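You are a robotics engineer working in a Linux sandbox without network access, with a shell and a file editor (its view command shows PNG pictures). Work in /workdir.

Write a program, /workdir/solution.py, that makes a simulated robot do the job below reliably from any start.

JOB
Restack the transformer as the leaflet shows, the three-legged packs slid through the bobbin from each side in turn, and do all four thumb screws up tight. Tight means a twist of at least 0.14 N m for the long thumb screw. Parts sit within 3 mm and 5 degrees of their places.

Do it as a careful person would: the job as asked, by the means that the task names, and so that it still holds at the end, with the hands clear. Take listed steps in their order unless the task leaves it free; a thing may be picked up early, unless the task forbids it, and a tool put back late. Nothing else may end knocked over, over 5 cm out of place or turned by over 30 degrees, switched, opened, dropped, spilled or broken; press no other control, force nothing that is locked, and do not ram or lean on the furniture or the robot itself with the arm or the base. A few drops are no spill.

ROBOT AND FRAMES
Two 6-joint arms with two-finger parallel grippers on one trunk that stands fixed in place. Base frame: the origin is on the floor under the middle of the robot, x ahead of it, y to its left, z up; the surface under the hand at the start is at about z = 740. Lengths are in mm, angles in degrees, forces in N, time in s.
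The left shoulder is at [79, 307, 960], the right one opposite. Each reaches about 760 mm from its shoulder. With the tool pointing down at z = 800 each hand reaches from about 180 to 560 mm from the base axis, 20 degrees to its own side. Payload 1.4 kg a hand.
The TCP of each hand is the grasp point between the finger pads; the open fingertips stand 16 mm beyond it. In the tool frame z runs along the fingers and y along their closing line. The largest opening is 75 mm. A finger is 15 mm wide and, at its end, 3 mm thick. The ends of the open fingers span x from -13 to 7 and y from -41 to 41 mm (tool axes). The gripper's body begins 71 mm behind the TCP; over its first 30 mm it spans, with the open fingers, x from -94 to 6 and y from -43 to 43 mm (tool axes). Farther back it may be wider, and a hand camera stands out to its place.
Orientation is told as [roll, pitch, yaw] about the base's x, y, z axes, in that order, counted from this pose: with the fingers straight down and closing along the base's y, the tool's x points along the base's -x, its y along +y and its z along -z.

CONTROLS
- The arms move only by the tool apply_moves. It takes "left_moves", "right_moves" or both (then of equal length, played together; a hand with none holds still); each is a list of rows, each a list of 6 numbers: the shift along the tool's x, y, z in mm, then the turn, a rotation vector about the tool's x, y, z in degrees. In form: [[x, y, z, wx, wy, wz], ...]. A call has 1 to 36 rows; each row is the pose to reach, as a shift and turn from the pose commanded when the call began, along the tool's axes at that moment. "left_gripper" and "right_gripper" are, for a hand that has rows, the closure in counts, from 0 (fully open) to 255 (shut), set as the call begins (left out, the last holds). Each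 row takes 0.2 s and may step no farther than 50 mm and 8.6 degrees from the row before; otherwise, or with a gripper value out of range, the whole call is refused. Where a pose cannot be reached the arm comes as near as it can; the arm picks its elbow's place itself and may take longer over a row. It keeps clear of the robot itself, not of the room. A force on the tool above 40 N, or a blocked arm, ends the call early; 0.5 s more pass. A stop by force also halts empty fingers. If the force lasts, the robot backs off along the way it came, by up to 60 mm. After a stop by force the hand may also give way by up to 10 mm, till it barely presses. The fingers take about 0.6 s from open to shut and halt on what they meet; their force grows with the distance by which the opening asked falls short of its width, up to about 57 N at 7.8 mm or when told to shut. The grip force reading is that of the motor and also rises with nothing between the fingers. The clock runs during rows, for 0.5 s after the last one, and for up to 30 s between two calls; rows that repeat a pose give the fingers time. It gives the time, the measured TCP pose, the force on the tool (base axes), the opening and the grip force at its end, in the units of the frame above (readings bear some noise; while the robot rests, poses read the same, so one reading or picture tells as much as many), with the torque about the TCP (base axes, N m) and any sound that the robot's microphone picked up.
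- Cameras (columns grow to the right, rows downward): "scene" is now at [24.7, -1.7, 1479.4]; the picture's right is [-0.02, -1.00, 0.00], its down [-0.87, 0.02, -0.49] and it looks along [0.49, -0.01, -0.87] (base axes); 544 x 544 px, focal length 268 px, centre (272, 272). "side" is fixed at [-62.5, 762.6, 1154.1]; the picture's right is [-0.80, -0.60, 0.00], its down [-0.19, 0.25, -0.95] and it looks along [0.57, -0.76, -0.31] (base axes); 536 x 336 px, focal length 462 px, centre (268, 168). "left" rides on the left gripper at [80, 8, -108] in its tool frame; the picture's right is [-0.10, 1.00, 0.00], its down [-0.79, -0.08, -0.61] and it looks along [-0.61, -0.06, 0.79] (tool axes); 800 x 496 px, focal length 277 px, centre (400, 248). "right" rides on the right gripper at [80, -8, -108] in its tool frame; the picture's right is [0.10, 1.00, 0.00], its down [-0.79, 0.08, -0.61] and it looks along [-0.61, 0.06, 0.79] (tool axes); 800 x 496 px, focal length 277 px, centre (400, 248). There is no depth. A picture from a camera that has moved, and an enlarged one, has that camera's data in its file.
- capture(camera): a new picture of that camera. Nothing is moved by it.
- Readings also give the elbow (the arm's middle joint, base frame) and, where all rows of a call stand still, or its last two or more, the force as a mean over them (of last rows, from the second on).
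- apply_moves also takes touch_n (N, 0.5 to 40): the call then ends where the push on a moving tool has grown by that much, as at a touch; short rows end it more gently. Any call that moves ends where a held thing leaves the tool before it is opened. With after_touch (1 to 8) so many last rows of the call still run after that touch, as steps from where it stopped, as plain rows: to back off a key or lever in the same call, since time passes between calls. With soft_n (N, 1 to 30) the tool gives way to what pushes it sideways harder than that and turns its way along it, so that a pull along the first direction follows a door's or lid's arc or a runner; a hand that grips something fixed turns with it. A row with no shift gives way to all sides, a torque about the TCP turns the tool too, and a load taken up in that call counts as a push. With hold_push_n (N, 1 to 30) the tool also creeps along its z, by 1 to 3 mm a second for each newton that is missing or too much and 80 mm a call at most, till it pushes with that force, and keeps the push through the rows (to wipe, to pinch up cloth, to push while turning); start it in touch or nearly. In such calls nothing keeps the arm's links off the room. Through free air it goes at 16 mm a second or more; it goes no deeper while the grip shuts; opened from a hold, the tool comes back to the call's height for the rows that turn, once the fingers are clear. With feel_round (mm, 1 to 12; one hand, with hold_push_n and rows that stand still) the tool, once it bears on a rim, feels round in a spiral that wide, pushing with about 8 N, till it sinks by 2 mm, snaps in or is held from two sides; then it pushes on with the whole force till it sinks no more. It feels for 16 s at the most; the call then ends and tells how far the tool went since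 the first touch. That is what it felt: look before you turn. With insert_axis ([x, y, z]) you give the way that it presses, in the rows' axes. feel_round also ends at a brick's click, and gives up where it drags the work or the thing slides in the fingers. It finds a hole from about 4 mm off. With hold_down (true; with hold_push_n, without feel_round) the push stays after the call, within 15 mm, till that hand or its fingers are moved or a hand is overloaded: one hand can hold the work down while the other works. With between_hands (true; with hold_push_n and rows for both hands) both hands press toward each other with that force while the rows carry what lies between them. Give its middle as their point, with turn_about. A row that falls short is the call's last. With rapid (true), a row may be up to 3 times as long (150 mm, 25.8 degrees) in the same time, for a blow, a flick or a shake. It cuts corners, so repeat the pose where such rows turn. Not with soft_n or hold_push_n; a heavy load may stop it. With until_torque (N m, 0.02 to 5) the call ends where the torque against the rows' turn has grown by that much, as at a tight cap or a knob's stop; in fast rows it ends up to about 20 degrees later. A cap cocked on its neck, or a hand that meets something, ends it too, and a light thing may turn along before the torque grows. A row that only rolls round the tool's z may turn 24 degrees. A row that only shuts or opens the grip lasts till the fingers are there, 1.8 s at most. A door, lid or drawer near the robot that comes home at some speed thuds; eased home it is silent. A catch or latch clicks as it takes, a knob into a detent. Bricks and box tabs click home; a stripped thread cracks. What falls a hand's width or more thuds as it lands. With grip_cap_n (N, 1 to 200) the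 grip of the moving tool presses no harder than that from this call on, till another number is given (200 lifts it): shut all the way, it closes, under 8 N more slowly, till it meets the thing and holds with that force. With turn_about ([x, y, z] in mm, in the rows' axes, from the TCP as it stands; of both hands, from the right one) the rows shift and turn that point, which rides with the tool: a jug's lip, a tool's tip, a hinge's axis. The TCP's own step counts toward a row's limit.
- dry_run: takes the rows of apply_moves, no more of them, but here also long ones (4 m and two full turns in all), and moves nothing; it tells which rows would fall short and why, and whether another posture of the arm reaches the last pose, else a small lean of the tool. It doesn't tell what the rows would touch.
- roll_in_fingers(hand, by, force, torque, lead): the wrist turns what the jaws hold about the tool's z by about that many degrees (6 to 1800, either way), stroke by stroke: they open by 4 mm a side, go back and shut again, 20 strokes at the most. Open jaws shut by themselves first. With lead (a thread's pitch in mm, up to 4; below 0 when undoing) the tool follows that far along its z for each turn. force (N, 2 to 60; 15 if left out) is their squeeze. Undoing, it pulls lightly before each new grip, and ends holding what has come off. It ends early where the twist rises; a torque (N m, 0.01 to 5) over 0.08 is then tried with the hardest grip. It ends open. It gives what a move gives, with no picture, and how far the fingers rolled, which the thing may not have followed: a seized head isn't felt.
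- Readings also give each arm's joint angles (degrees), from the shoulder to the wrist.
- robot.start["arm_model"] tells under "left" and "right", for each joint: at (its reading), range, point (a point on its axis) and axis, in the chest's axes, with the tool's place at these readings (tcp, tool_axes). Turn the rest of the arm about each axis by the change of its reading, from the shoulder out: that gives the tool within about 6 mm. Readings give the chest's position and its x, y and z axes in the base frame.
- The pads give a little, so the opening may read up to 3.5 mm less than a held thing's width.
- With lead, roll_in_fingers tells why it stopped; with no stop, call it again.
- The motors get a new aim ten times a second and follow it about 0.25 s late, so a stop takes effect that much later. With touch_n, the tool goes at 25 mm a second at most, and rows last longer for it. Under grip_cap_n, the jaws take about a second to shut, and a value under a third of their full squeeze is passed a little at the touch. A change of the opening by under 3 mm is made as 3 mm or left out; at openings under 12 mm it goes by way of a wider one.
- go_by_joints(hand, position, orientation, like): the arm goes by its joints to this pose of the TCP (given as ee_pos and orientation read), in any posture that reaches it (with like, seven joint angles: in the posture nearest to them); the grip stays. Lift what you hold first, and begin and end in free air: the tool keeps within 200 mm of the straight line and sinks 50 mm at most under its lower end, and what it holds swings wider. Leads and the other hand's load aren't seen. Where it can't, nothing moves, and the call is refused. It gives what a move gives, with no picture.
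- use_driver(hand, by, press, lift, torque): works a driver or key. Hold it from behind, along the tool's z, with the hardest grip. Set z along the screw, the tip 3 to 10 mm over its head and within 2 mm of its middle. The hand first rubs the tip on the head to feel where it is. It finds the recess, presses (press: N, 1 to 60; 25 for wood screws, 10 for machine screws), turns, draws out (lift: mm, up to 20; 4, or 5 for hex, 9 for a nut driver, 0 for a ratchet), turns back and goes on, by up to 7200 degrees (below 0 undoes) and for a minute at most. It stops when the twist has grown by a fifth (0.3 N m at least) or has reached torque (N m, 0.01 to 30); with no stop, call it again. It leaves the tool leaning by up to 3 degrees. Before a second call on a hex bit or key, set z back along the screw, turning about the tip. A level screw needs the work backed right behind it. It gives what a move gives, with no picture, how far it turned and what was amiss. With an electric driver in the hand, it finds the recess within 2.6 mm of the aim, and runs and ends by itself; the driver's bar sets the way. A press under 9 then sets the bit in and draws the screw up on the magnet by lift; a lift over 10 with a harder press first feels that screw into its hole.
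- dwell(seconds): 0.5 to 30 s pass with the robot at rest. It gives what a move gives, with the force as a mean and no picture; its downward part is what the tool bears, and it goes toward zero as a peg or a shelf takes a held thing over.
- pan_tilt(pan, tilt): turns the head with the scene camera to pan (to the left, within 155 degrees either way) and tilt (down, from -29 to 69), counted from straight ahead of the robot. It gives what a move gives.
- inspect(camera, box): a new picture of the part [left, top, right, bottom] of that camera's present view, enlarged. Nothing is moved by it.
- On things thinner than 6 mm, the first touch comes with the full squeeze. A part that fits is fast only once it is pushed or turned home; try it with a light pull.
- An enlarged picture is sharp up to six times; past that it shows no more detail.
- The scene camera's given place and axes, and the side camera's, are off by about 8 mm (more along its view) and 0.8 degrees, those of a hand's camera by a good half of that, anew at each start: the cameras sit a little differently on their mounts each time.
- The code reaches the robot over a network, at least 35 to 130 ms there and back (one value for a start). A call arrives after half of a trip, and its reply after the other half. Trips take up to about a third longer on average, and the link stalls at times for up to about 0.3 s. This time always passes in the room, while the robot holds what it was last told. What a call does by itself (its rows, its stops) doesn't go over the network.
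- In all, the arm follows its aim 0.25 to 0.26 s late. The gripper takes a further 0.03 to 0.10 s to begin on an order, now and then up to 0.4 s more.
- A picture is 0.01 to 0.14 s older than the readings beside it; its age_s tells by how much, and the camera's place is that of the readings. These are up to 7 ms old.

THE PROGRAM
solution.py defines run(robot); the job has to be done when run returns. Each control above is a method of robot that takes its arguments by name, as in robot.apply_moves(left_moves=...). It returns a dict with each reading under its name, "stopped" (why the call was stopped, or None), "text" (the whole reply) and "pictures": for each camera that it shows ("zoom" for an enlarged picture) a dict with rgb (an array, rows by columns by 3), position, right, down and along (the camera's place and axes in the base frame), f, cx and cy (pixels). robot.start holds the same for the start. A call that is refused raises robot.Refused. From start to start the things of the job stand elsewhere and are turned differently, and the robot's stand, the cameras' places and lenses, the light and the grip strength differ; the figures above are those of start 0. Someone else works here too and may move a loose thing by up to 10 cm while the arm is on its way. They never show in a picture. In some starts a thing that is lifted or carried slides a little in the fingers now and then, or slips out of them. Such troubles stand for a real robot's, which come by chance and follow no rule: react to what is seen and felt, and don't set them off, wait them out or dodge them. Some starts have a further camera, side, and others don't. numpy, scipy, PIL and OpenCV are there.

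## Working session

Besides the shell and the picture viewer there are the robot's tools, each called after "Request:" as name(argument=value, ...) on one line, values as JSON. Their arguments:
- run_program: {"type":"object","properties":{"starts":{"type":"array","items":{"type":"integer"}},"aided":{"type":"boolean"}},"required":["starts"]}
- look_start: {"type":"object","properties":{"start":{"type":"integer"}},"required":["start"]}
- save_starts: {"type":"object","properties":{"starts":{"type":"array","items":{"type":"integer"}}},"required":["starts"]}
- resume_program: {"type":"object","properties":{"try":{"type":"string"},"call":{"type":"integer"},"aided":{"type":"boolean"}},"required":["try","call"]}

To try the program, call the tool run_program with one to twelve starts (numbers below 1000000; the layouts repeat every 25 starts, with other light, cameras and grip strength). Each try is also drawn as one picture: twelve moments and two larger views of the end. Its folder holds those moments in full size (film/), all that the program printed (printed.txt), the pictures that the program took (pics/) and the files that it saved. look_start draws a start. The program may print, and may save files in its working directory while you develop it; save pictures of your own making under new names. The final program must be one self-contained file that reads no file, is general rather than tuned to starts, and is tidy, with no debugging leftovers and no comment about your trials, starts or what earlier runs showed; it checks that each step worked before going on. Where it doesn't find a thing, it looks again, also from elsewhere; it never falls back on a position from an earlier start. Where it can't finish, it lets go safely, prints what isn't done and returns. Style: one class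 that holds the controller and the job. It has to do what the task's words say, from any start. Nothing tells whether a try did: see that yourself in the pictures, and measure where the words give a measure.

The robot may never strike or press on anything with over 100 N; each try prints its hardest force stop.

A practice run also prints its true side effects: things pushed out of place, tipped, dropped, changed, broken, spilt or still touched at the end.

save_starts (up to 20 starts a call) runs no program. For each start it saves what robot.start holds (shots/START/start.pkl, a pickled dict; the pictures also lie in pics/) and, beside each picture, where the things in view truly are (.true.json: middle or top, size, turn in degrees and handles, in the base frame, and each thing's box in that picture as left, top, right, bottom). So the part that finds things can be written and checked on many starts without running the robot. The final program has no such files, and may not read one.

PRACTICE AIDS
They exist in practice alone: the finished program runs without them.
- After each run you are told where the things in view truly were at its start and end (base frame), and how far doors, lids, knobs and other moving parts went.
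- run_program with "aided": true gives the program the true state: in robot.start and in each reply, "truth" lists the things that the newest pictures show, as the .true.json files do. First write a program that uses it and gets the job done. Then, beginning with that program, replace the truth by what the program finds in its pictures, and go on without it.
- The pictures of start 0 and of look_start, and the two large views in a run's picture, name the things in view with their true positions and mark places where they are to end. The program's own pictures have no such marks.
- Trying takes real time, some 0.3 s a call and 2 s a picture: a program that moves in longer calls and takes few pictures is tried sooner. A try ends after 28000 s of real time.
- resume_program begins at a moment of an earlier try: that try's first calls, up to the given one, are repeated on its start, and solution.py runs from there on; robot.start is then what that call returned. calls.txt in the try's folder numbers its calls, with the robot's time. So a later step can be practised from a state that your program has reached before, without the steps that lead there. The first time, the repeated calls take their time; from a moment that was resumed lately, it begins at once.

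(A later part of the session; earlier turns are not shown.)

```bash
cd /workdir && sed -n 1,270p src/job2.py
```

```text
    # ------------------------------------------------------------ planning a grip
    def place_costs(self, hand, places, step):
        """The cost of each tool pose (step's poses by grips) for letting go; without end where the arm doesn't reach."""
        at_goal, at_entry = self.joints_for(hand, places), self.joints_for(hand, shifted(places, step["entry"] + [0, 0, 10]))
        costs = strain(at_goal) + step["costs"][:, None] - 0.7 * places[..., :3, 0] @ step["outward"]
        costs += 0.6 * (1 + places[..., 2, 2]) + np.abs(at_goal[..., 4] - 90) / 60
        if step["watched"]:
            costs += 9 * np.maximum(SIDE[hand] * places[..., 1, 2] + 0.55, 0) + 12 * np.maximum(np.abs(places[..., 2, 2]) - 0.35, 0)
        return np.where(np.minimum(reserve(at_goal), reserve(at_entry)) > 4, costs, np.inf)

    def plan(self, thing, T, step, hands=tuple(SIDE), near=None):
        """The cheapest way to take the part from T to one of the step's poses, or None."""
        x, y, _ = (inv(self.board) @ T)[:3, 3]
        cornered = thing["kind"] is SCREW and not step["watched"] and x > RACK[0] and RACK[2] - 35 < y < RACK[3] + 35
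        picks, widths, costs = grip_options(thing["kind"], T, cornered)
        goals, world, options = step["poses"], self.surroundings(without=thing), []
        if near is not None:
            costs = costs + [np.linalg.norm(twist(P, near)) / 25 for P in picks]
        for hand in hands if len(picks) and len(goals) else ():
            q = self.joints_for(hand, picks)
            able = np.flatnonzero(np.minimum(reserve(q), reserve(self.joints_for(hand, shifted(picks, 40 * way_out(picks)))) + 3) > (2 if cornered else 4))
            total = (costs + strain(q))[able] + self.place_costs(hand, goals[:, None] @ (inv(T) @ picks[able]), step) - SIDE[hand] * T[1, 3] / 800
            options += [(total[g, i], hand, able[i], g) for g, i in np.argwhere(np.isfinite(total))]

        @lru_cache(maxsize=None)
        def at_pick(hand, i):
            rooms = []
            for spare in (12, 6):
                opening = min(int(widths[i]) + spare, 75)
                room = min(self.room_at(hand, hand_bulk(opening), shifted(picks[i], d * way_out(picks[i])), world, 6) for d in (0, 14, 34))
                rooms.append((0.4 * (6 - room) + (12 - spare) / 6 if room > 1.2 else np.inf, opening))
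            return min(rooms)[0] + 1.5 * self.screened(hand, picks[i], thing["kind"], T), min(rooms)[1]

        best = None
        for cost, hand, i, g in sorted(options, key=lambda option: option[0]):
            if best and cost >= best["cost"] - 0.3:
                break
            cost += at_pick(hand, i)[0]
            if cost < (best["cost"] if best else np.inf):
                room = self.room_to_place(hand, goals[g] @ inv(T) @ picks[i], widths[i], step, world)
                if room > 1.0 and (not best or cost + 0.4 * (6 - room) < best["cost"]):
                    best = {"cost": cost + 0.4 * (6 - room), "hand": hand, "pick": picks[i], "opening": at_pick(hand, i)[1],
                            "width": widths[i], "goal": goals[g]}
        return best

    def screened(self, hand, pick, kind, T):
        """The share of a part at T that the rack or the work hides from the hand's camera over its grip."""
        eye = (shifted(pick, 30 * way_out(pick)) @ self.mount(hand))[:3, 3]
        return hidden(move(T, kind["points"][::4]), eye, self.fixed_solids()).mean()

    def room_to_place(self, hand, T, width, step, world):
        """The hand's clearance, beyond what the step needs, as it lets go at T; none if it hides from the scene camera what that has to watch."""
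        if step["watched"]:
            shank = step["poses"][0, :3, 3] - [(0, 0, depth) for depth in (40, 30, 20, 10)]
            if hidden(shank, self.scene_pose[:3, 3], self.arm_solids(hand, shifted(T, step["entry"]))).any():
                return 0.0
        room, spare, wide = 6.0, 4.0 * step["watched"], min(int(width) + step["kind"]["release"] - 1, 75)
        for opening, at in ((wide, T), (int(width), T), (int(width), shifted(T, step["entry"])), (wide, shifted(T, 20 * way_out(T)))):
            if room > 0:
                room = min(room, self.room_at(hand, hand_bulk(opening), at, world, 6 + spare) - spare)
        return room

    def goal_for(self, step, otherwise=None):
        """The step's cheapest pose for the part as it is held."""
        hand, world = self.held["hand"], self.surroundings()
        places = step["poses"] @ inv(self.held["grip"])
        costs = self.place_costs(hand, places[:, None], step)[:, 0]
        for g in np.argsort(costs)[:np.isfinite(costs).sum()]:
            if self.room_to_place(hand, places[g], self.held["width"], step, world) > 0.5:
                return step["poses"][g]
        return otherwise

    def free_spots(self, thing):
        """Clear places on the board within easy reach, one for each hand."""
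        taken = bulk([(self.work, ORIGIN), (RACK_SHAPE, self.board)] + self.rails + self.items(thing))["points"][:, :2]
        spots = move(self.board, [(x, y, 0) for x in range(-125, 106, 15) for y in range(-345, 346, 15)])[:, :2]
        room = np.array([np.linalg.norm(taken - spot, axis=1).min() for spot in spots])
        middles = [move(inv(self.foot_pose()), [380, 60 * SIDE[hand], TABLE_HEIGHT])[:2] for hand in SIDE]
        return [spots[np.argmin(np.linalg.norm(spots - middle, axis=1) + 12 * np.maximum(58 - room, 0))] for middle in middles]

    def step_aside(self, thing, rests, then=None):
        """A move that lays the part on the board; each pose is priced by the move that is to follow from there."""
        kind, poses, costs = thing["kind"], [], []
        for spot in self.free_spots(thing):
            for R in [turn("z", yaw) @ rest for rest in rests for yaw in range(0, kind["period"], 30)]:
                T = laid_down(kind, R, spot, self.board)
                plan = self.plan(thing, T, then) if then else {"cost": 0.0}
                if plan:
                    poses += [T @ twin for twin in twins_of(kind)]
                    costs += [plan["cost"]] * len(twins_of(kind))
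        return {"kind": kind, "poses": np.array(poses), "costs": np.array(costs), "entry": np.array([0, 0, 14.0]), "outward": np.zeros(3), "watched": False}

    def choose(self, step):
        """The part to take next, its move and the plan for that: the step itself, or else a move aside that makes the step easy."""
        kind = step["kind"]
        if not self.loose(kind):
            self.search_for(kind)
        options, aside = [], step
        for rests in (None, kind["rests"][:1], kind["rests"]):
            if rests:
                aside = self.step_aside(self.loose(kind)[0], rests, aside)
            plans = [(t, aside, self.plan(t, t["T"], aside)) for t in self.loose(kind)]
            options += [(plan["cost"] + (move_ is not step) + t.get("failures", 0), t, move_, plan) for t, move_, plan in plans if plan]
            log('  options', [round(o[0], 1) for o in options])  #D
            if options and (rests or min(option[0] for option in options) < 6):
                return min(options, key=lambda option: option[0])[1:]
        for thing in [t for t in self.things if not t["placed"] and (t["kind"] is kind or np.linalg.norm(t["T"][:2, 3]) < 95)]:
            hand = self.nearer_hand(thing["T"][:3, 3])
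            if not (self.view_from_above(hand, move(thing["T"], thing["kind"]["points"][::4])) and self.look_at(hand, thing, 12)):
                self.look_for(hand, thing)
        raise RuntimeError("no hand can take a %s" % kind["name"])

    def nearer_hand(self, point):
        return "left" if move(self.foot_pose(), point)[1] > 0 else "right"

    def loose(self, kind):
        return [t for t in self.things if t["kind"] is kind and not t["placed"]]

    def placed(self, kind):
        return [t for t in self.things if t["kind"] is kind and t["placed"]]

    def search_for(self, kind):
        """Looks for a missing part, with the scene camera and then with the hands' cameras."""
        self.survey()
        for spot in [(150, -220), (110, 0), (0, 0), (120, 220), (0, -380), (0, 380), (-130, -150), (-130, 150), (0, -200), (0, 200)]:
            if self.loose(kind):
                return
            points = move(self.board, [(spot[0] + x, spot[1] + y, BOARD_Z + 2) for x in (-20, 0, 20) for y in (-60, 0, 60)])
            hand = self.nearer_hand(points[4])
            if self.view_from_above(hand, points):
                self.notice(self.picture(hand, points, 70), 10, [kind])
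        if not self.loose(kind):
            self.ghosts = []
            raise RuntimeError("a %s is nowhere to be seen" % kind["name"])

    # ------------------------------------------------------------ taking a part
    def sight_board(self, hand, view, place, radius):
        """Corrects the hand's pose by all that should show round a place on the board."""
        frame = pose(None, place)
        items = [(self.work, ORIGIN), (FIXTURE, self.board)] + [(m, T) for m, T in self.rails + self.items(self.held) if np.linalg.norm(T[:3, 3] - place) < 220]
        model, spread = joined(items, view, frame), np.array([0.35, 0.35, 0.3, 0.04, 0.04, 0.05]) * radius
        starts = [frame] + search(model, [shifted(frame, k * radius * unit(view["T"][:3, 3] - place)) for k in (-0.6, -0.3, 0, 0.3, 0.6)], view, radius, keep=6)
        fit = max((refine(model, T, [view], spread, frame, (2.5, 1.6, 1.2, 0.8)) for T in starts), key=evidence)
        log('  board', round(fit["match"], 2), fit["count"], twist(fit["T"], frame))  #D
        if trusted(fit):
            self.anchor(hand, view, fit["T"] @ inv(frame))

    def look_at(self, hand, thing, radius):
        """Measures a lying part, and its neighbours, with the hand's camera; tells whether it is there, or hidden as it should be."""
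        view = self.picture(hand, move(thing["T"], thing["kind"]["points"]), 55)
        self.sight_board(hand, view, thing["T"][:3, 3], radius)
        keep(self, view, 'look')  #D
        if self.in_view(thing, view) < 0.3:
            return True
        score, T = self.refit(thing, view, radius)
        if score < (LIKELY if radius > 5 else LIKELY - 0.08):
            return False
        thing["T"] = T
        for other in self.things if radius > 5 else ():
            if other is not thing and not other["placed"] and self.in_view(other, view) > 0.6:
                score, T = self.refit(other, view, 6)
                if score > LIKELY + 0.1:
                    other["T"] = T
        self.discover(view, [thing["kind"]] if radius > 5 else [])
        return True

    def view_from_above(self, hand, points):
        """Brings the hand's camera to where it sees the points from above; tells whether there is such a place."""
        T = self.viewpoint(hand, points, lambda direction, q: strain(q) + 3 * direction[2], (190, 240), self.fixed_solids(), 30, (50, 65, 80, 90))
        if T is not None:
            self.park(OTHER[hand])
            self.travel(hand, T, 25)
        return T is not None

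    def pick(self, thing, step, plan):
        """Takes the part, looking again on the way down; gives the plan as carried out, or None."""
        hand, kind = plan["hand"], thing["kind"]
        self.park(OTHER[hand])
        if self.screened(hand, plan["pick"], kind, thing["T"]) > 0.4 and self.view_from_above(hand, move(thing["T"], kind["points"][::4])):
            if not self.look_at(hand, thing, 12):
                return self.look_for(hand, thing)
            plan = self.plan(thing, thing["T"], step, (hand,), plan["pick"])
            if plan is None:
                return None
        self.travel(hand, shifted(plan["pick"], 42 * way_out(plan["pick"])))
        self.jaws(hand, plan["opening"])
        for height, radius in ((42, 12), (16, 4)):
            if radius < 5:
                self.approach(hand, shifted(plan["pick"], height * way_out(plan["pick"])), 8 * way_out(plan["pick"]), 2.5, tries=2)
            if not self.look_at(hand, thing, radius):
                self.withdraw(hand)
                return self.look_for(hand, thing)
            earlier, plan = plan, self.plan(thing, thing["T"], step, (hand,), plan["pick"])
            if plan is None or np.linalg.norm(twist(plan["pick"], earlier["pick"])) > (25 if radius > 5 else 12):
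                return self.withdraw(hand)
            if plan["opening"] != earlier["opening"]:
                self.jaws(hand, plan["opening"])
        if not self.grasp(hand, thing, plan["pick"], plan["width"], plan["opening"]):
            return None
        self.glide(hand, shifted(plan["pick"], 35 * way_out(plan["pick"])), step=8)
        self.measure_grip(self.picture(hand, move(self.pose_of(thing), kind["points"]), 12))
        return plan

    def grasp(self, hand, thing, T, width, opening):
        """Brings the open fingers to T and shuts them on the part; tells whether they hold it."""
        self.approach(hand, T, 7 * way_out(T), (1.3, 1.3, 0.8), FINGER_MARKS[:2] * [1, 0.4, 1])
        log('  at pick', twist(self.tool_pose(hand), T))  #D
        grip = inv(T) @ thing["T"]
        grip[[0, 2], 3] = (inv(self.tool_pose(hand)) @ thing["T"])[[0, 2], 3]
        if thing["kind"] is SCREW and width == HEAD_HEIGHT:
            grip[:3, :3] = from_rotvec(np.degrees(np.cross(grip[:3, 2], [0, np.sign(grip[1, 2]), 0]))) @ grip[:3, :3]
        self.jaws(hand, 0, 7, grip_cap_n=thing["kind"]["force"])
        log('  gripped', self.opening(hand), self.reply[hand + "_grip_force"])  #D
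        if not self.has_width(hand, width):
            self.jaws(hand, opening, 3)
            self.withdraw(hand)
            return False
        thing.update(hand=hand, grip=grip, width=width, match=0.0, placed=False)
        self.held = thing
        return True

    def has_width(self, hand, width):
        return max(width - 4, 0.25) < self.opening(hand) < width + 2.5

    def withdraw(self, hand, height=35):
        self.resume_step(hand)
        T = self.tool_pose(hand)
        self.glide(hand, shifted(T, height * way_out(T)), step=10)

    def look_for(self, hand, thing):
        """Forgets a part that is not where it was, and looks round for it."""
        self.things = [t for t in self.things if t is not thing]
        self.ghosts.append(thing["T"][:3, 3])
        self.notice(self.picture(hand, thing["T"][None, :3, 3], 130), 8, [thing["kind"]])

    def measure_grip(self, view):
        """Fits the held part in the view, also if it has slid in the fingers."""
        thing, kind = self.held, self.held["kind"]
        hand, T = thing["hand"], self.pose_of(thing)
        P = self.tool_pose(hand)
        views = [crop(view, T[:3, 3], 90, self.known_solids(thing))]
        axes = np.kron(np.eye(2), P[:3, :3].T)
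        loose = axes.T @ np.diag(1 / np.array([4, 1, 4, 2, kind["pivot"], 2]) ** 2) @ axes
        fit = refine(kind, T, views, 16 * loose, None, (1.0, 0.6, 0.4, 0.3))

        def worth(item):
            return evidence(item) - 1.5 * twist(item["T"], T) @ loose @ twist(item["T"], T)

        if fit["match"] < 0.9 * thing["match"] or not thing["match"]:
            pivots = [P @ grip for grip in pivoted(thing["grip"], 18 if kind["pivot"] > 4 else 0)]
            need = worth(fit) + (0.06 if thing["match"] else -0.02) * fit["count"]
            for start in [T] + search(kind, pivots, views[0], 9):
                wide = refine(kind, start, views, loose, None, (2.5, 1.6, 1.0, 0.6, 0.4, 0.3))
                if worth(wide) > need:
                    fit = max(wide, polish(kind, wide, views, loose, T), key=worth)
                    need = worth(fit)
        log('  grip', round(fit["match"], 2), fit["count"], twist(inv(P) @ fit["T"], thing["grip"]))  #D
        if fit["match"] > 0.4:
            thing["grip"], thing["match"] = inv(P) @ fit["T"], fit["match"]

    # ------------------------------------------------------------ putting a part in its place
    def sight_work(self, hand, radius):
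        """A picture of the work, by which the hand's pose is corrected."""
        points = np.vstack([FOOT["points"]] + [move(self.pose_of(t), t["kind"]["points"]) for t in self.things if t["placed"] or t is self.held])
        view = self.picture(hand, points, 2 + radius)
        fit = self.fit_foot(view, radius)
        if not trusted(dict(fit, match=fit["match"] - 0.08)):
            fit = max(fit, self.fit_foot(view, 14), key=lambda item: item["match"])
        log('  work', hand, round(fit["match"], 2), fit.get("count"), twist(fit["T"], ORIGIN))  #D
```

```bash
cd /workdir && sed -n 271,520p src/job2.py
```

```text
        if fit["match"] > 0.3 and np.linalg.norm(fit["T"][:3, 3]) > 1.2:
            self.anchor(hand, view, fit["T"])
            fit = self.fit_foot(view, 4)
            log('   again', round(fit["match"], 2), fit.get("count"), twist(fit["T"], ORIGIN))  #D
        if not trusted(fit):
            keep(self, view, 'nofoot')  #D
            raise RuntimeError("the foot doesn't show in the %s hand's picture" % hand)
        self.anchor(hand, view, fit["T"])
        return view

    def sight_load(self, radius):
        """Measures where the held part is over the work; a screw is seen by the other hand, since its head hides it from above."""
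        thing, hand = self.held, self.held["hand"]
        if thing["kind"] is SCREW:
            views = self.two_views(OTHER[hand])
            pivots = [self.tool_pose(hand) @ T for T in pivoted(thing["grip"], 18 if radius > 5 else 6)]
            T = self.fit_screw(thing, views, pivots, radius + 4)
            if T is None:
                raise RuntimeError("the screw doesn't show in the fingers")
            log('  grip', twist(inv(self.tool_pose(hand)) @ T, thing["grip"]))  #D
            thing["grip"] = inv(self.tool_pose(hand)) @ T
        else:
            views = [self.sight_work(hand, radius)]
            self.measure_grip(views[0])
        for view in views:  #D
            keep(self, view, 'work')  #D
        return views

    def measure_placed(self, thing, views, radius=2.0):
        """Measures where a part lies on its level in the stack; tells whether it shows there."""
        kind, T = thing["kind"], thing["T"]
        views = [crop(view, T[:3, 3], 80, self.known_solids(thing)) for view in views]
        starts = [shifted(T, (x, y, 0)) for x, y in ((0, 0), (1.2, 0), (-1.2, 0), (0, 1.5), (0, -1.5))] + search(kind, [T], views[0], radius, True, 0.3)
        fits = [refine(kind, start, views, (radius, radius, 0.01, 0.01, 0.01, 1.5 * radius), T, (1, 0.6, 0.4, 0.3)) for start in starts]
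        fit = max(fits, key=evidence)
        log('  placed', kind["name"], round(fit["match"], 2), fit["count"], twist(fit["T"], thing["goal"])[[0, 1, 5]])  #D
        if fit["match"] > 0.35:
            thing["T"] = fit["T"]
        return fit["match"] > 0.35

    def is_at(self, goal, tolerance):
        """Whether the held part rests within the tolerance of a pose."""
        thing = self.held
        miss = self.miss(thing["hand"], goal @ inv(thing["grip"]), move(thing["grip"], thing["kind"]["marks"]))
        log('  at', twist(self.pose_of(thing), goal), miss, truths(self.pose_of(thing)[:3, 3], 4))  #D
        return bool((miss < tolerance).all())

    def bring(self, goal, run_up, tolerance, tries=4):
        """Brings the held part to a pose by the readings."""
        thing = self.held
        return self.approach(thing["hand"], goal @ inv(thing["grip"]), run_up, tolerance, move(thing["grip"], thing["kind"]["marks"]), tries)

    def steer(self, goal, run_up, tolerance, rounds=4):
        """Brings the held part to a pose, checked by pictures; tells whether it rests there."""
        for _ in range(rounds):
            self.bring(goal, run_up, tolerance)
            self.sight_load(3)
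            if self.is_at(goal, tolerance):
                return True
        return False

    def carry(self, *goals, **options):
        self.glide(self.held["hand"], *[goal @ inv(self.held["grip"]) for goal in goals], **options)

    def side_step(self, outward):
        """A run-up from above and from one side, by which the play in the first joint of the holding arm is taken up."""
        across = turn("z", self.joints(self.held["hand"])[0])[:, 1]
        return 5 * np.copysign(1, across @ outward) * across + [0, 0, 3]

    def seat_bobbin(self, goal, entry):
        """Lowers the bobbin into the frame; from the frame's rim it is lifted and aimed anew."""
        for _ in range(6):
            self.steer(shifted(goal, entry), self.side_step((1, 0, 0)), (0.55, 0.55, 1.2), 3)
            self.carry(lifted(goal, 6), step=2.5)
            if self.pose_of(self.held)[2, 3] < goal[2, 3] + 8:
                self.carry(lifted(goal, 0.8), step=2.5)
                self.sight_load(3)
                if self.is_at(goal, 2.5):
                    return
        raise RuntimeError("the bobbin doesn't go into the frame")

    def enter_bobbin(self, goal, outward):
        """Feeds the first millimetres of a three-legged pack into the bobbin, swaying till its legs pass the flange; the arm sinks as it sways."""
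        sways, rise = ((32.4, 0), (31.7, 1.4), (31, -1.4), (30.3, 1.4), (29.6, -1.4), (29, 0), (28, 0)), 0.8
        for _ in range(5):
            self.steer(shifted(goal, 35 * outward), 5 * outward + [0, 0, 0.5], (0.9, 1.6, 0.75), 3)
            self.carry(*[shifted(goal, depth * outward + [x, 0, rise]) for depth, x in sways], step=1.5)
            self.sight_load(3)
            if self.is_at(shifted(goal, 28 * outward), (1.8, 2.2, 1.6)):
                return
            rise = np.clip(rise + 0.7 * (goal - self.pose_of(self.held))[2, 3], -0.8, 2.2)
        raise RuntimeError("a three-legged pack doesn't enter the bobbin")

    def slide_in(self, goal, outward):
        """Slides a three-legged pack through the bobbin, clear of the layer below, in short moves."""
        hand, level = self.held["hand"], lifted(goal, 2.5 if goal[2, 3] < STACK_Z - LAYER else 1.2)
        self.enter_bobbin(level, outward)
        for depth in (20, 12, 4):
            station = shifted(level, depth * outward)
            self.carry(station, step=2.5)
            if not self.is_at(station, (2.5, 3.5, 3.2)):
                raise RuntimeError("a three-legged pack sticks in the bobbin")
            self.learn(hand, station @ inv(self.held["grip"]))
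        self.sight_load(3)
        if not self.steer(lifted(goal, 0.9), 3.5 * outward, (0.7, 0.8, 1.0), 2) and not self.is_at(goal, (1.5, 2.5, 2.5)):
            raise RuntimeError("a three-legged pack doesn't go all the way in")

    def lay_on_stack(self, goal, outward):
        """Brings a straight pack or a bracket over its place and up to the bobbin's flange; sets it right if it is then seen askew."""
        thing, hand, near = self.held, self.held["hand"], shifted(goal, 0.6 * outward + [0, 0, 1.0])
        run_up, tolerance = 3 * outward + [0, 0, 2.5], (0.55, 1.0, 0.9)
        self.steer(near, run_up, tolerance, 3)
        for _ in range(5):
            if not self.is_at(near, (1.2, 2.0, 1.6)):
                raise RuntimeError("a %s doesn't come to its place" % thing["kind"]["name"])
            self.carry(shifted(goal, -1.2 * outward + [0, 0, 0.8]), step=0.7)
            if not self.measure_placed(thing, self.leave(goal), 4):
                break
            if (np.abs(twist(thing["T"], goal)[[0, 1, 5]]) < (2.2 if thing["kind"] is BRACKET else 1.4, 2.2, 2.5)).all():
                return
            self.grasp(hand, thing, thing["T"] @ inv(thing["grip"]), thing["width"], thing["width"] + 8)
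            if not self.held:
                break
            self.bring(near, run_up, tolerance)
            self.sight_work(hand, 3)
            self.bring(near, run_up, tolerance)
        thing["placed"] = False
        raise RuntimeError("a %s doesn't lie in its place" % thing["kind"]["name"])

    def let_go(self):
        thing = self.held
        thing["T"] = self.pose_of(thing)
        self.held, self.retreat = None, None
        self.jaws(thing["hand"], thing["width"] + thing["kind"]["release"], 3)
        self.withdraw(thing["hand"], 25)

    def leave(self, goal):
        """Lets the part go in its place; gives a view of it from above that."""
        thing = self.held
        self.let_go()
        thing.update(placed=True, goal=goal, T=pose(turn("z", rotvec(thing["T"] @ inv(goal))[2]) @ goal[:3, :3], (*thing["T"][:2, 3], goal[2, 3])))
        view = self.sight_work(thing["hand"], 4)
        keep(self, view, 'left')  #D
        log('  TRUTH', truths(goal[:3, 3], 16))  #D
        return [view]

    def place(self, step, goal):
        """Puts the held part in its place."""
        thing, hand, outward = self.held, self.held["hand"], step["outward"]
        entry = shifted(goal, step["entry"])
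        self.travel(hand, shifted(entry, 5 * outward + [0, 0, 18]) @ inv(thing["grip"]), 12)
        self.sight_load(8)
        self.steer(shifted(entry, 3 * outward + [0, 0, 3]), 4 * outward + [0, 0, 3], 2.0, 1)
        self.retreat = shifted(entry, 4 * outward) @ inv(thing["grip"])
        if thing["kind"] is BOBBIN:
            self.seat_bobbin(goal, step["entry"])
            self.measure_placed(thing, self.leave(goal))
        elif thing["kind"] is E_PACK:
            self.slide_in(goal, outward)
            self.measure_placed(thing, self.leave(goal))
        else:
            self.lay_on_stack(goal, outward)

    def lay_down(self, aside):
        """Lays the held part on the board, at one of the move's poses."""
        thing, hand, goal = self.held, self.held["hand"], self.goal_for(aside)
        if goal is None:
            raise RuntimeError("there is no place to lay a %s down" % thing["kind"]["name"])
        self.travel(hand, lifted(goal, 22) @ inv(thing["grip"]), 12)
        view = self.picture(hand, np.vstack([FOOT["points"], move(self.pose_of(thing), thing["kind"]["points"])]), 10)
        fit = self.fit_foot(view, 8)
        if fit["match"] > 0.5:
            self.anchor(hand, view, fit["T"])
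        self.measure_grip(view)
        self.bring(lifted(goal, 8), (0, 0, 6), 1.5, 2)
        self.carry(lifted(goal, 0.5), step=2.5)
        self.let_go()

    def back_off(self):
        """Finds out whether the part is still held, and takes the hands back from the work."""
        thing = self.held
        if thing:
            hand = thing["hand"]
            self.resume_step(hand)
            self.jaws(hand, 0, 2)
            if not self.has_width(hand, thing["width"]):
                self.things, self.held = [t for t in self.things if t is not thing], None
                self.jaws(hand, thing["width"] + 8, 3)
            elif self.retreat is not None:
                self.glide(hand, self.retreat, step=3)
        self.retreat = None
        for hand in SIDE:
            if self.tool_pose(hand)[2, 3] < 110:
                if not self.holds(hand) and self.reply[hand + "_grip_force"] > 3:
                    self.resume_step(hand)
                    self.jaws(hand, self.opening(hand) + 14, 3)
                self.withdraw(hand, 25)

    def put_away(self):
        """Lays what is held on the board."""
        thing = self.held
        if thing:
            with suppress(RuntimeError):
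                self.park(OTHER[thing["hand"]])
            thing["match"] = 0.0
            self.measure_grip(self.picture(thing["hand"], move(self.pose_of(thing), thing["kind"]["points"]), 15))
            aside = self.step_aside(thing, thing["kind"]["rests"])
            if self.goal_for(aside) is None:
                upright = tool(0, -15) @ thing["grip"]
                aside = self.step_aside(thing, [upright[:3, :3], turn("z", 180) @ upright[:3, :3]])
            self.lay_down(aside)

    def set_down(self):
        """Lowers what is held till it touches something, and lets it go there."""
        thing = self.held
        if thing:
            points = move(self.pose_of(thing), thing["kind"]["points"])
            self.resume_step(thing["hand"])
            with suppress(RuntimeError):
                self.carry(lifted(self.pose_of(thing), (floor_height(points, self.board) - points[:, 2]).max()), step=4, touch_n=15)
            self.let_go()

    def recover(self):
        self.back_off()
        self.put_away()
        if self.rails:
            self.survey()

    def do_step(self, step):
        """Takes a part of the step's kind and puts it in its place, or first lays it where it is easier to take."""
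        thing, move_, plan = self.choose(step)
        log('STEP' if move_ is step else 'ASIDE', step["kind"]["name"], plan["hand"], round(plan["cost"], 1), twist(thing["T"], ORIGIN), self.joints_for(plan["hand"], plan["pick"]).round(), self.joints_for(plan["hand"], plan["goal"] @ inv(thing["T"]) @ plan["pick"]).round())  #D
        plan = self.pick(thing, move_, plan)
        if plan is None:
            thing["failures"] = thing.get("failures", 0) + 1
        elif move_ is not step:
            self.lay_down(move_)
        elif step["kind"] is SCREW:
            self.put_screw(self.goal_for(step, plan["goal"]))
        else:
            self.place(step, self.goal_for(step, plan["goal"]))
```

```bash
cd /workdir && cat src/job3.py src/devtail.py
```

```text
    # ------------------------------------------------------------ squaring the stack
    def squeeze(self, yaws, y, width):
        """Presses what lies on the frame from both sides till it is flush with the frame; gives the hand, which ends above it."""
        world, options = self.surroundings(), []
        for hand in SIDE:
            for yaw, pitch in [(yaw, pitch) for yaw in yaws for pitch in range(-48, 1, 8)]:
                T = top_grip(np.array([0, y, -1.0]), yaw, pitch)
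                q = self.joints_for(hand, np.array([T, lifted(T, 62)]))
                if reserve(q).min() > 4 and self.room_at(hand, hand_bulk(75), T, world, 6) > 1.5:
                    options.append((strain(q).sum() + abs(pitch) / 40 + np.abs(q[1] - self.joints(hand)).max() / 200, hand, T))
        if not options:
            raise RuntimeError("no hand can square the stack")
        _, hand, T = min(options, key=lambda option: option[0])
        log('SQUARE', hand, self.joints_for(hand, T).round(), twist(T, ORIGIN))  #D
        self.park(OTHER[hand])
        self.travel(hand, lifted(T, 62))
        self.jaws(hand, 75)
        for radius, tolerance in ((8, 1.5), (3, 0.8)):
            self.sight_work(hand, radius)
            self.approach(hand, lifted(T, 42), (0, 0, 6), tolerance, tries=3)
        self.approach(hand, T, (0, 0, 6), 0.7, tries=3)
        found = self.jaws(hand, 0, 8, grip_cap_n=25)
        log('  squeezed', found, self.reply[hand + "_grip_force"], truths([0, 0, 16], 36))  #D
        self.jaws(hand, 75, 3)
        self.glide(hand, lifted(T, 55), step=10)
        if found > width + 1.5:
            raise RuntimeError("the stack doesn't close up")
        return hand

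    def close_stack(self):
        """Presses each straight pack and its three-legged one together; from then on the packs count as one body with the foot."""
        hand = self.squeeze((0,), 0, 55)
        self.things, self.work = [t for t in self.things if not t["kind"]["rails"]], STACK
        self.measure_placed(self.placed(BOBBIN)[0], [self.sight_work(hand, 5)])

    def square_ends(self):
        """Brings the ends of the packs and the brackets flush, so that their holes are in line."""
        for bracket in self.placed(BRACKET):
            hand = self.squeeze((90, -90), 0.9 * bracket["goal"][1, 3], 66)
            bracket["T"][0, 3] *= 0.5
            self.measure_placed(bracket, [self.sight_work(hand, 5)], 3)
        self.flush = True

    # ------------------------------------------------------------ putting the screws in
    def post_watcher(self, hand, hole):
        """Sets the hand's camera where it sees over the hole, across the scene camera's line of sight."""
        other = OTHER[hand]
        points = np.array([(*hole[:2], z) for z in range(37, 100, 6)] + [(x, y, PLATE_Z + 1) for x in (-47, 47) for y in (-67, 67)])
        blockers = self.known_solids(self.held) + self.arm_solids(other, self.tool_pose(other)) + self.arm_solids(other, lifted(self.tool_pose(other), -25))
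        ahead = unit((hole - self.scene_pose[:3, 3])[:2])

        def cost(direction, q):
            return strain(q) + 1 / (1.02 - (unit(direction[:2]) @ ahead) ** 2) + 10 * (direction[2] + 0.62) ** 2

        T = self.viewpoint(hand, points, cost, (190, 240, 310), blockers, 35, (22, 30, 38, 48))
        if T is None:
            raise RuntimeError("the %s hand's camera can't get a view of the stack" % hand)
        log('  post', hand, (T @ self.mount(hand))[:3, 3].round(), self.joints_for(hand, T).round())  #D
        self.travel(hand, T, 25)

    def two_views(self, hand):
        """The work as the hand's camera and the scene camera see it."""
        view = self.picture("scene", np.array([(0, 0, 30.0)]))
        fit = self.fit_foot_on_board(view, [ORIGIN], 8)
        log('  scene', round(fit["match"], 2), fit["count"], twist(fit["T"], ORIGIN))  #D
        view["T"] = inv(fit["T"]) @ view["T"]
        return [self.sight_work(hand, 8), view]

    def fit_screw(self, thing, views, guesses, radius):
        """The screw's pose near the guesses, as the views show it, or None."""
        middle = guesses[len(guesses) // 2]
        views = [crop(view, move(middle, (0, 0, -25)), 55 + radius, self.known_solids(thing)) for view in views]
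        starts = [middle] + [T for first, second in (views, views[::-1]) for start in search(SCREW, guesses, first, radius, keep=3)
                             for T in search(SCREW, [start], second, radius, keep=1)]
        spread = (radius, radius, radius, 6, 6, 0.1)
        fit = max((refine(SCREW, T, views, spread, middle, (2.5, 1.6, 1.0, 0.6, 0.4, 0.3)) for T in starts), key=evidence)
        fit = polish(SCREW, fit, views, spread, middle)
        log('  screw', round(fit["match"], 2), fit["count"], move(fit["T"], (0, 0, -60)), rotvec(fit["T"] @ inv(pose(turn("z", bearing(fit["T"][:3, 0])))))[:2], 'centre', move(fit["T"], (0, 0, -27)), truths(move(fit["T"], (0, 0, -27)), 14))  #D
        return fit["T"] if fit["match"] > 0.42 and fit["count"] > 40 else None

    def bracket_hole(self, goal, views):
        """How far from the screw's goal the bracket's hole is seen; a bracket that is gone counts as loose again."""
        (bracket,), screws = ([t for t in self.placed(kind) if t["goal"][1, 3] * goal[1, 3] > 0] for kind in (BRACKET, SCREW))
        if not (self.measure_placed(bracket, views, 3) or screws or self.measure_placed(bracket, self.two_views(OTHER[self.held["hand"]]), 6)):
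            bracket["placed"] = False
            raise RuntimeError("a bracket doesn't lie in its place")
        holes = move(bracket["T"], [(x, 0, 0) for x in (HOLE_X, -HOLE_X)]) - goal[:3, 3]
        return min(holes * [1, 1, 0], key=np.linalg.norm)

    def toward_arm(self, inward, across=0.0):
        """A level shift toward the holding arm's shoulder, and across that."""
        return turn("z", self.joints(self.held["hand"])[0]) @ [-inward, across, 0]

    def hover(self, goal):
        """Brings the held screw to rest just over the bracket's hole, a little short of it, since the arm slides outward where it presses."""
        tolerance = (0.8, 0.8, 1.8)
        for _ in range(7):
            hole = self.bracket_hole(goal, self.sight_load(8))
            aim = shifted(goal, hole * max(0.5, 1 - 1 / (np.linalg.norm(hole) + 0.1)) + self.toward_arm(0.7) + [0, 0, 22.5])
            self.retreat = lifted(aim, 8) @ inv(self.held["grip"])
            if self.is_at(aim, tolerance):
                return True
            near = self.is_at(aim, (5, 5, 14))
            self.bring(aim if near else lifted(aim, 8), self.side_step((goal[0, 3], 0, 0)), tolerance if near else 2.5)
        return False

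    def lower_screw(self, goal):
        """Lowers the screw in short moves, swaying where it sticks; tells whether it got deep enough to drop by itself."""
        def height():
            return self.pose_of(self.held)[2, 3] - goal[2, 3]

        start, sways = self.pose_of(self.held), [(0.7, 0), (2.2, 0), (1.5, 1.4), (1.5, -1.4), (0, 0)]
        self.carry(lifted(start, 16.3 - height()), step=1.5)
        self.is_at(lifted(start, 16.3 - start[2, 3] + goal[2, 3]), 1)  #D
        while sways and height() > 4:
            before = height()
            self.carry(shifted(goal, self.toward_arm(*sways[0]) + [0, 0, before - 3.8]), step=1.3)
            log('  lower', sways[0], round(before, 1), round(height(), 1), move(self.pose_of(self.held), (0, 0, -60)))  #D
            if height() > before - 1.6:
                if height() < 9:
                    break
                sways.pop(0)
                self.sight_load(3)
        return height() < 10

    def put_screw(self, goal):
        """Lowers the held screw into its hole and lets it drop; from the hole's rim it is lifted and aimed anew."""
        thing, hand = self.held, self.held["hand"]
        self.travel(hand, lifted(goal, 46) @ inv(thing["grip"]), 12)
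        self.post_watcher(OTHER[hand], goal[:3, 3])
        for _ in range(5):
            if self.hover(goal) and self.lower_screw(goal):
                break
            self.carry(lifted(self.pose_of(thing), goal[2, 3] + 25 - self.pose_of(thing)[2, 3]), step=3)
        else:
            raise RuntimeError("a screw doesn't go into its hole")
        self.bracket_hole(goal, self.two_views(OTHER[hand]))
        self.let_go()
        for _ in range(2):
            views = self.two_views(OTHER[hand])
            T = self.fit_screw(thing, views, [pose(None, (*goal[:2, 3], z)) for z in (60, 68, 76)], 8)
            for view in views:  #D
                keep(self, view, 'left')  #D
            if T is not None and np.linalg.norm(move(T, (0, 0, STACK_Z - T[2, 3]))[:2] - goal[:2, 3]) < 3:
                return thing.update(placed=True, goal=goal, T=pose(None, (*goal[:2, 3], T[2, 3])), tightened=0)
            self.park(hand)
        raise RuntimeError("a screw doesn't stand in its hole")

    # ------------------------------------------------------------ doing up the screws
    def plan_strokes(self, thing, above):
        """The hand, its lean and the headings between which it can turn the screw, and go the same way above it."""
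        world, best = self.surroundings(without=thing), None
        head, yaws = np.r_[thing["goal"][:2, 3], SEATED_Z], np.arange(170, -171, -5.0)
        for hand in SIDE:
            for pitch in (-15, -24, -33, -42):
                poses = np.array([top_grip(head, yaw, pitch) for yaw in yaws])
                able = np.minimum(reserve(self.joints_for(hand, poses)), reserve(self.joints_for(hand, lifted(poses, above - SEATED_Z)))) > 7
                run = []
                for yaw, T, ok in zip(yaws, poses, able):
                    run = run + [yaw] if ok and self.room_at(hand, hand_bulk(OPEN_ON_HEAD), T, world, 4) > 2 else []
                    merit = min(len(run), 40) * 5 + 1.5 * pitch
                    if len(run) > 6 and (best is None or merit > best[0]):
                        best = merit, hand, pitch, run
        if best is None:
            raise RuntimeError("no hand can turn a screw")
        return best[1], best[2], best[3][0], best[3][-1]

    def set_course(self, thing):
        """Goes through a stroke above the screw, noting at a few headings where the hand truly is; ends with the fingers round the head."""
        above = max(t["T"][2, 3] for t in self.placed(SCREW)) + 15
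        hand, pitch, start, end = self.plan_strokes(thing, above + 6)
        yaws = np.linspace(end, start, 2 + int((start - end) / 70))
        course = {"hand": hand, "pitch": pitch, "axis": thing["goal"][:2, 3], "start": start, "end": end, "yaws": yaws, "fixes": []}
        log('COURSE', hand, pitch, start, end, course["axis"])  #D
        self.park(OTHER[hand])
        self.travel(hand, top_grip(np.r_[course["axis"], above + 6], end, pitch), 12)
        self.jaws(hand, OPEN_ON_HEAD, grip_cap_n=200)
        self.sight_work(hand, 8)
        for earlier, yaw in zip(np.r_[end, yaws], yaws):
            self.circle(course, above, earlier, yaw)
            self.sight_head(hand, thing)
            course["fixes"].append(twist(self.fix[hand], ORIGIN))
        self.approach(hand, top_grip(np.r_[course["axis"], thing["T"][2, 3]], start, pitch), (0, 0, 8), 1.5, tries=3)
        return course

    def course_joints(self, course, height, yaw):
        """The joints for a grip on the head at that height and heading; the hand's correction becomes the one seen there."""
        if course["fixes"]:
            yaws = course["yaws"][:len(course["fixes"])]
            self.fix[course["hand"]] = twisted(ORIGIN, np.array([np.interp(yaw, yaws, column) for column in np.transpose(course["fixes"])]))
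        return self.joints_for(course["hand"], top_grip(np.r_[course["axis"], height], yaw, course["pitch"]))

    def circle(self, course, height, start, end, sink=0.0, **options):
        """Turns the hand about the screw's axis, easing in and out; the wrist, which follows more slowly than the arm, is led ahead."""
        hand, n = course["hand"], int(abs(end - start) / 11) + 2
        done = np.cumsum(np.r_[0, 0.5, np.ones(n - 2), 0.5]) / (n - 1)
        arm, wrist = (np.array([self.course_joints(course, height - sink * share, start + share * (end - start))
                                for share in np.interp(np.arange(1, n + 2) - lag, np.arange(n + 1), done)]) for lag in (0.45, 0.0))
        if not self.follow(hand, np.c_[arm[:, :3], wrist[:, 3:]], rapid=True, **options):
            raise RuntimeError("the %s arm was stopped: %s" % (hand, self.reply["stopped"]))
        tell(self, course, height - sink, end, 'circle')  #D
        if np.linalg.norm(move(self.tool_pose(hand), PAD)[:2] - course["axis"]) > 8:
            raise RuntimeError("the %s hand doesn't keep to a screw's axis" % hand)

    def sight_head(self, hand, thing):
        """Measures, with the hand's camera, how high a screw stands in its hole."""
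        view = self.sight_work(hand, 5)
        axis = thing["goal"][:2, 3]
        views = [crop(view, np.r_[axis, 55], 45, self.known_solids(thing))]
        fits = [refine(SCREW, pose(None, (*axis, z)), views, (0.6, 0.6, 4, 0.7, 0.7, 0.1), None, (1.6, 1.0, 0.6, 0.4, 0.3))
                for z in np.arange(SEATED_Z, max(thing["T"][2, 3], DROPPED_Z) + 4, 1.5)]
        fit = max(fits, key=evidence)
        log('  head', round(fit["match"], 2), fit["count"], fit["T"][:3, 3], truths(np.r_[axis, 30], 14))  #D
        keep(self, view, 'head')  #D
        if fit["match"] < 0.35:
            raise RuntimeError("a screw's head doesn't show in its place")
        thing["T"] = pose(None, (*axis, fit["T"][2, 3]))
        return fit["T"][2, 3]

    def run_down(self, course, thing):
        """Turns the screw with a light grip till its collar is on the bracket; one that doesn't sink is gripped harder and pushed."""
        hand, start, end = course["hand"], course["start"], course["end"]
        height, gain, stalls = thing["T"][2, 3], THREAD * (start - end) / 360, 0
        while height > SEATED_Z + (1.0 if stalls else 0.3):
            if stalls > 4:
                raise RuntimeError("a screw doesn't go down")
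            push = min(6.0, height - SEATED_Z) if stalls or height > DROPPED_Z + 1.5 else 0.0
            strokes = 2 if push else min(int((height - SEATED_Z) / gain) + 1, int(1.2 / gain) + 1)
            for level in height - gain * np.arange(strokes):
                self.circle(course, level, start, end, gain + push, **closure(hand, HEAD_WIDTH - (6 if push else 2.5)))
                if push:
                    self.jaws(hand, OPEN_ON_HEAD, 2)
                self.circle(course, level - gain, end, start, **closure(hand, OPEN_ON_HEAD))
            fix, before, height = self.fix[hand], height, self.sight_head(hand, thing)
            stalls = stalls + 1 if before - height < 0.35 * strokes * gain else 0
            if np.linalg.norm((twist(self.fix[hand], fix))[:2]) > 4:
                raise RuntimeError("the foot has shifted")

    def twist_felt(self, course):
        """The torque on the hand about the screw's axis, the joints' friction included."""
        hand = course["hand"]
        lever = self.tool_pose(hand)[:2, 3] - course["axis"]
        force = self.reply[hand + "_wrist_force"]
        return self.reply[hand + "_torque"][2] + (lever[0] * force[1] - lever[1] * force[0]) / 1000

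    def tighten(self, course, thing):
        """Turns the screw on in short steps, with the hardest grip, till the aimed twist has been felt twice."""
        hand, start, height = course["hand"], course["start"], thing["T"][2, 3]
        steps = [(yaw, yaw - 11) for yaw in np.arange(start, course["end"] + 10, -11)]
        idle = []
        for yaw, onward in steps[:5]:
            self.circle(course, height, yaw, onward)
            idle.append(self.twist_felt(course))
        felt = 0
        for _ in range(int(540 / (11 * len(steps))) + 1):
            self.circle(course, height, onward, start)
            self.jaws(hand, 0, 4)
            if not self.has_width(hand, HEAD_WIDTH):
                raise RuntimeError("the fingers miss a screw's head")
            for yaw, onward in steps:
                self.circle(course, height, yaw, onward)
                felt += self.twist_felt(course) - np.mean(idle) > AIMED_TWIST
                if felt == 2:
                    break
            log('  TWIST', np.round(idle, 2), round(self.twist_felt(course), 2), felt)  #D
            self.jaws(hand, OPEN_ON_HEAD, 3)
            if felt == 2:
                return
        raise RuntimeError("a screw doesn't get tight")

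    def do_up(self, thing):
        """Runs a screw down and tightens it."""
        course = self.set_course(thing)
        self.run_down(course, thing)
        self.tighten(course, thing)
        if self.sight_head(course["hand"], thing) > SEATED_Z + 1.2:
            raise RuntimeError("a screw is stiff before its collar is down")
        self.withdraw(course["hand"], 22)
        thing["tightened"] += 1

    # ------------------------------------------------------------ the job
    def next_step(self):
        """The leaflet's first step that isn't done; the packs of a squared stack are no longer listed one by one."""
        for step in leaflet_steps():
            if not (self.work is STACK and step["kind"]["rails"]):
                if not any(np.allclose(t["goal"][:3, 3], step["poses"][0, :3, 3]) for t in self.placed(step["kind"])):
                    return step
        return None

    def progress(self):
        packs = E_PACK["count"] + I_PACK["count"] + 1 if self.work is STACK else 0
        return self.ready + self.flush + packs + sum(t["placed"] + t.get("tightened", 0) for t in self.things)

    def advance(self):
        """Does the next piece of the work; tells whether there was one. Each screw is tightened once more when all are tight."""
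        step = self.next_step()
        if not self.ready:
            self.set_up()
        elif step is None:
            screw = min(self.placed(SCREW), key=lambda t: (t["tightened"], t.get("tries", 0), -t["T"][2, 3]))
            if screw["tightened"] == 2:
                return False
            screw["tries"] = screw.get("tries", 0) + 1
            self.do_up(screw)
        elif step["kind"] is BRACKET and self.work is not STACK:
            self.close_stack()
        elif step["kind"] is SCREW and not self.flush:
            self.square_ends()
        else:
            self.do_step(step)
        return True

    def left_to_do(self):
        step = self.next_step()
        if step is None:
            return "%d thumb screws are not known to be tight" % sum(not t["tightened"] for t in self.placed(SCREW))
        return "the next %s and all that follows it are not in place" % step["kind"]["name"]

    def stand_clear(self):
        """Lets go of what is still held, as low as it can, and takes both hands out of the way."""
        for act in (self.back_off, self.put_away, self.set_down, self.park_both):
            try:
                act()
            except self.mishaps as mishap:
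                print("While standing clear:", mishap)

    def do_job(self):
        """Works through the leaflet; after a mishap it looks round and takes up the first thing that isn't done."""
        trouble, best, idle = None, 0, 0
        while idle < 12:
            try:
                if trouble:
                    self.recover()
                trouble = None
                if not self.advance():
                    break
            except self.mishaps as mishap:
                log('TROUBLE', mishap, truths(), '' if isinstance(mishap, RuntimeError) else traceback.format_exc())  #D
                trouble = str(mishap)
            if self.progress() > best:  #D
                checkpoint(self, 'p%d' % self.progress())  #D
            best, idle = max(best, self.progress()), 0 if self.progress() > best else idle + 1
        else:
            print("Not done: %s (%s)." % (self.left_to_do(), trouble or "no grip on it worked"))
        self.stand_clear()


# ---- development only
import time, pickle, traceback, os
np.set_printoptions(precision=2, suppress=True, linewidth=200)
_LOG = open('log.txt', 'w')
_T0 = time.time()
_S = {'calls': 0, 'clock': 0.0, 'truth': {}, 'kept': 0}
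BUDGET, TROUBLES = 1e9, 1000
_RUN = {'troubles': 0}
class Enough(Exception):
    pass
def log(*a):
    if a and isinstance(a[0], str) and a[0] == 'TROUBLE':
        _RUN['troubles'] += 1
    print('[%4d c%4d t%4d cpu%4d]' % (time.time() - _T0, _S['calls'], _S['clock'], time.process_time()), *a, file=_LOG, flush=True)
def keep(job, view, tag, **extra):
    _S['kept'] += 1
    d = {k: v for k, v in view.items() if k != 'cache'}
    d['rgb'] = cv2.imencode('.jpg', view['rgb'], [cv2.IMWRITE_JPEG_QUALITY, 96])[1]
    d.update(extra, tag=tag, call=_S['calls'], tools={h: job.tool_pose(h) for h in SIDE}, mounts={h: job.mount(h) for h in SIDE},
             things=[dict(_flat(t), T=job.pose_of(t)) for t in job.things], held=None if job.held is None else _flat(job.held), truth=_S.get('last_truth'), foot=_S.get('foot'),
             reply={k: v for k, v in job.reply.items() if k not in ('pictures', 'text', 'arm_model', 'truth')})
    with open('views.pkl', 'ab') as f:
        pickle.dump(d, f)
def trace(job, hand, T, attempt):
    with open('trace.txt', 'a') as f:
        print(_S['calls'], int(hand == 'left'), attempt, *np.r_[job.joints_for(hand, T), job.joints(hand), inverse(hand, job.command[hand]), twist(T, job.tool_pose(hand))].round(3), file=f)
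def _flat(t):
    return dict(t, kind=[k is t['kind'] for k in KINDS].index(True))
class Counted:
    def __init__(self, robot):
        self._r, self.start, self.Refused = robot, robot.start, robot.Refused
        for t in robot.start.get('truth', []):
            if 'board' in t['name']:
                _S['foot'] = np.array([t['centre'][0] + 10, t['centre'][1], 774.0])
    def __getattr__(self, name):
        f = getattr(self._r, name)
        def call(**k):
            if time.time() - _RUN.setdefault('t0', time.time()) > BUDGET or _RUN['troubles'] > TROUBLES:
                raise Enough()
            _S['calls'] += 1
            r = f(**k)
            if 'first' not in _RUN:
                _RUN.update(first=1, t0=time.time())
            _S['clock'] = r.get('clock', _S['clock'])
            if r.get('truth'):
                _S['last_truth'] = r['truth']
            for line in r.get('text', '').split('\n'):
                if any(w in line.lower() for w in ('sound', 'heard', 'thud', 'click', 'crack')):
                    log('SOUND', line[:200])
            return r
        return call
def truths(near=None, radius=60):
    out = []
    for t in _S.get('last_truth') or []:
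        p = np.array(t['centre']) - _S.get('foot', 0)
        if 'board' not in t['name'] and (near is None or np.linalg.norm(p - near) < radius):
            out.append('%s %d %d %d y%d t%d' % (t['name'][:4], *p, t.get('yaw') or 0, t.get('tilt') or 0))
    return out
def tell(job, c, z, yaw, tag):
    r, hand = job.reply, c['hand']
    head = np.r_[c['axis'], z]
    T = top_grip(head, yaw, c['pitch'])
    truth = _S.get('last_truth') or []
    t = [(x['centre'][2], x['yaw']) for x in truth if 'long' in x['name'] and np.linalg.norm(np.array(x['centre'][:2]) - _S['foot'][:2] - head[:2]) < 20]
    f = [(x['centre'][:2], x['yaw']) for x in truth if 'foot' in x['name']]
    log('   ' + tag, round(yaw), 'ax %.2f' % job.twist_felt(c), 'o', r[hand + '_opening'], r[hand + '_grip_force'], 'miss', twist(job.tool_pose(hand), T).round(1), t, f)
def checkpoint(job, name):
    d = {k: v for k, v in job.__dict__.items() if k not in ('robot', 'things', 'held', 'rails', 'work', 'mishaps')}
    d['squared'] = job.work is STACK
    d['reply'] = {k: v for k, v in job.reply.items() if k not in ('pictures',)}
    d['lenses'] = {c: dict(v, rgb=v['rgb'].shape) for c, v in job.lenses.items()}
    d['things'] = [_flat(t) for t in job.things]
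    d['held'] = None if job.held is None else [t is job.held for t in job.things].index(True)
    d['rails'] = [([k['rails'] is m for k in KINDS].index(True), T) for m, T in job.rails]
    pickle.dump((d, dict(_S)), open('state_%04d_%s.pkl' % (_S['calls'], name), 'wb'))
    log('CHECKPOINT', name)
def restore(robot, path):
    d, s = pickle.load(open(path, 'rb'))
    job = Restacker.__new__(Restacker)
    job.__dict__.update(d)
    _S.update(s)
    job.robot = robot
    job.__dict__.setdefault('board', ORIGIN)
    job.__dict__.setdefault('retreat', None)
    job.__dict__.setdefault('ghosts', [])
    job.__dict__.setdefault('ready', True)
    job.__dict__.setdefault('flush', False)
    job.mishaps = (RuntimeError, ValueError) + ((robot.Refused,) if robot else ())
    job.lenses = {c: dict(v, rgb=np.zeros(v['rgb'], np.uint8)) for c, v in d['lenses'].items()}
    job.things = [dict(t, kind=KINDS[t['kind']]) for t in d['things']]
    job.work = FOOT
    if d.get('squared'):
        job.work, job.things = STACK, [t for t in job.things if not t['kind']['rails']]
    job.held = None if d['held'] is None else job.things[d['held']]
    job.rails = [(KINDS[k]['rails'], T) for k, T in d['rails']]
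    return job
def run(robot):
    robot = Counted(robot)
    try:
        job = restore(robot, RESUME) if RESUME else Restacker(robot)
        main(job)
    except Exception:
        log(traceback.format_exc())
        print(traceback.format_exc()[-400:])
```

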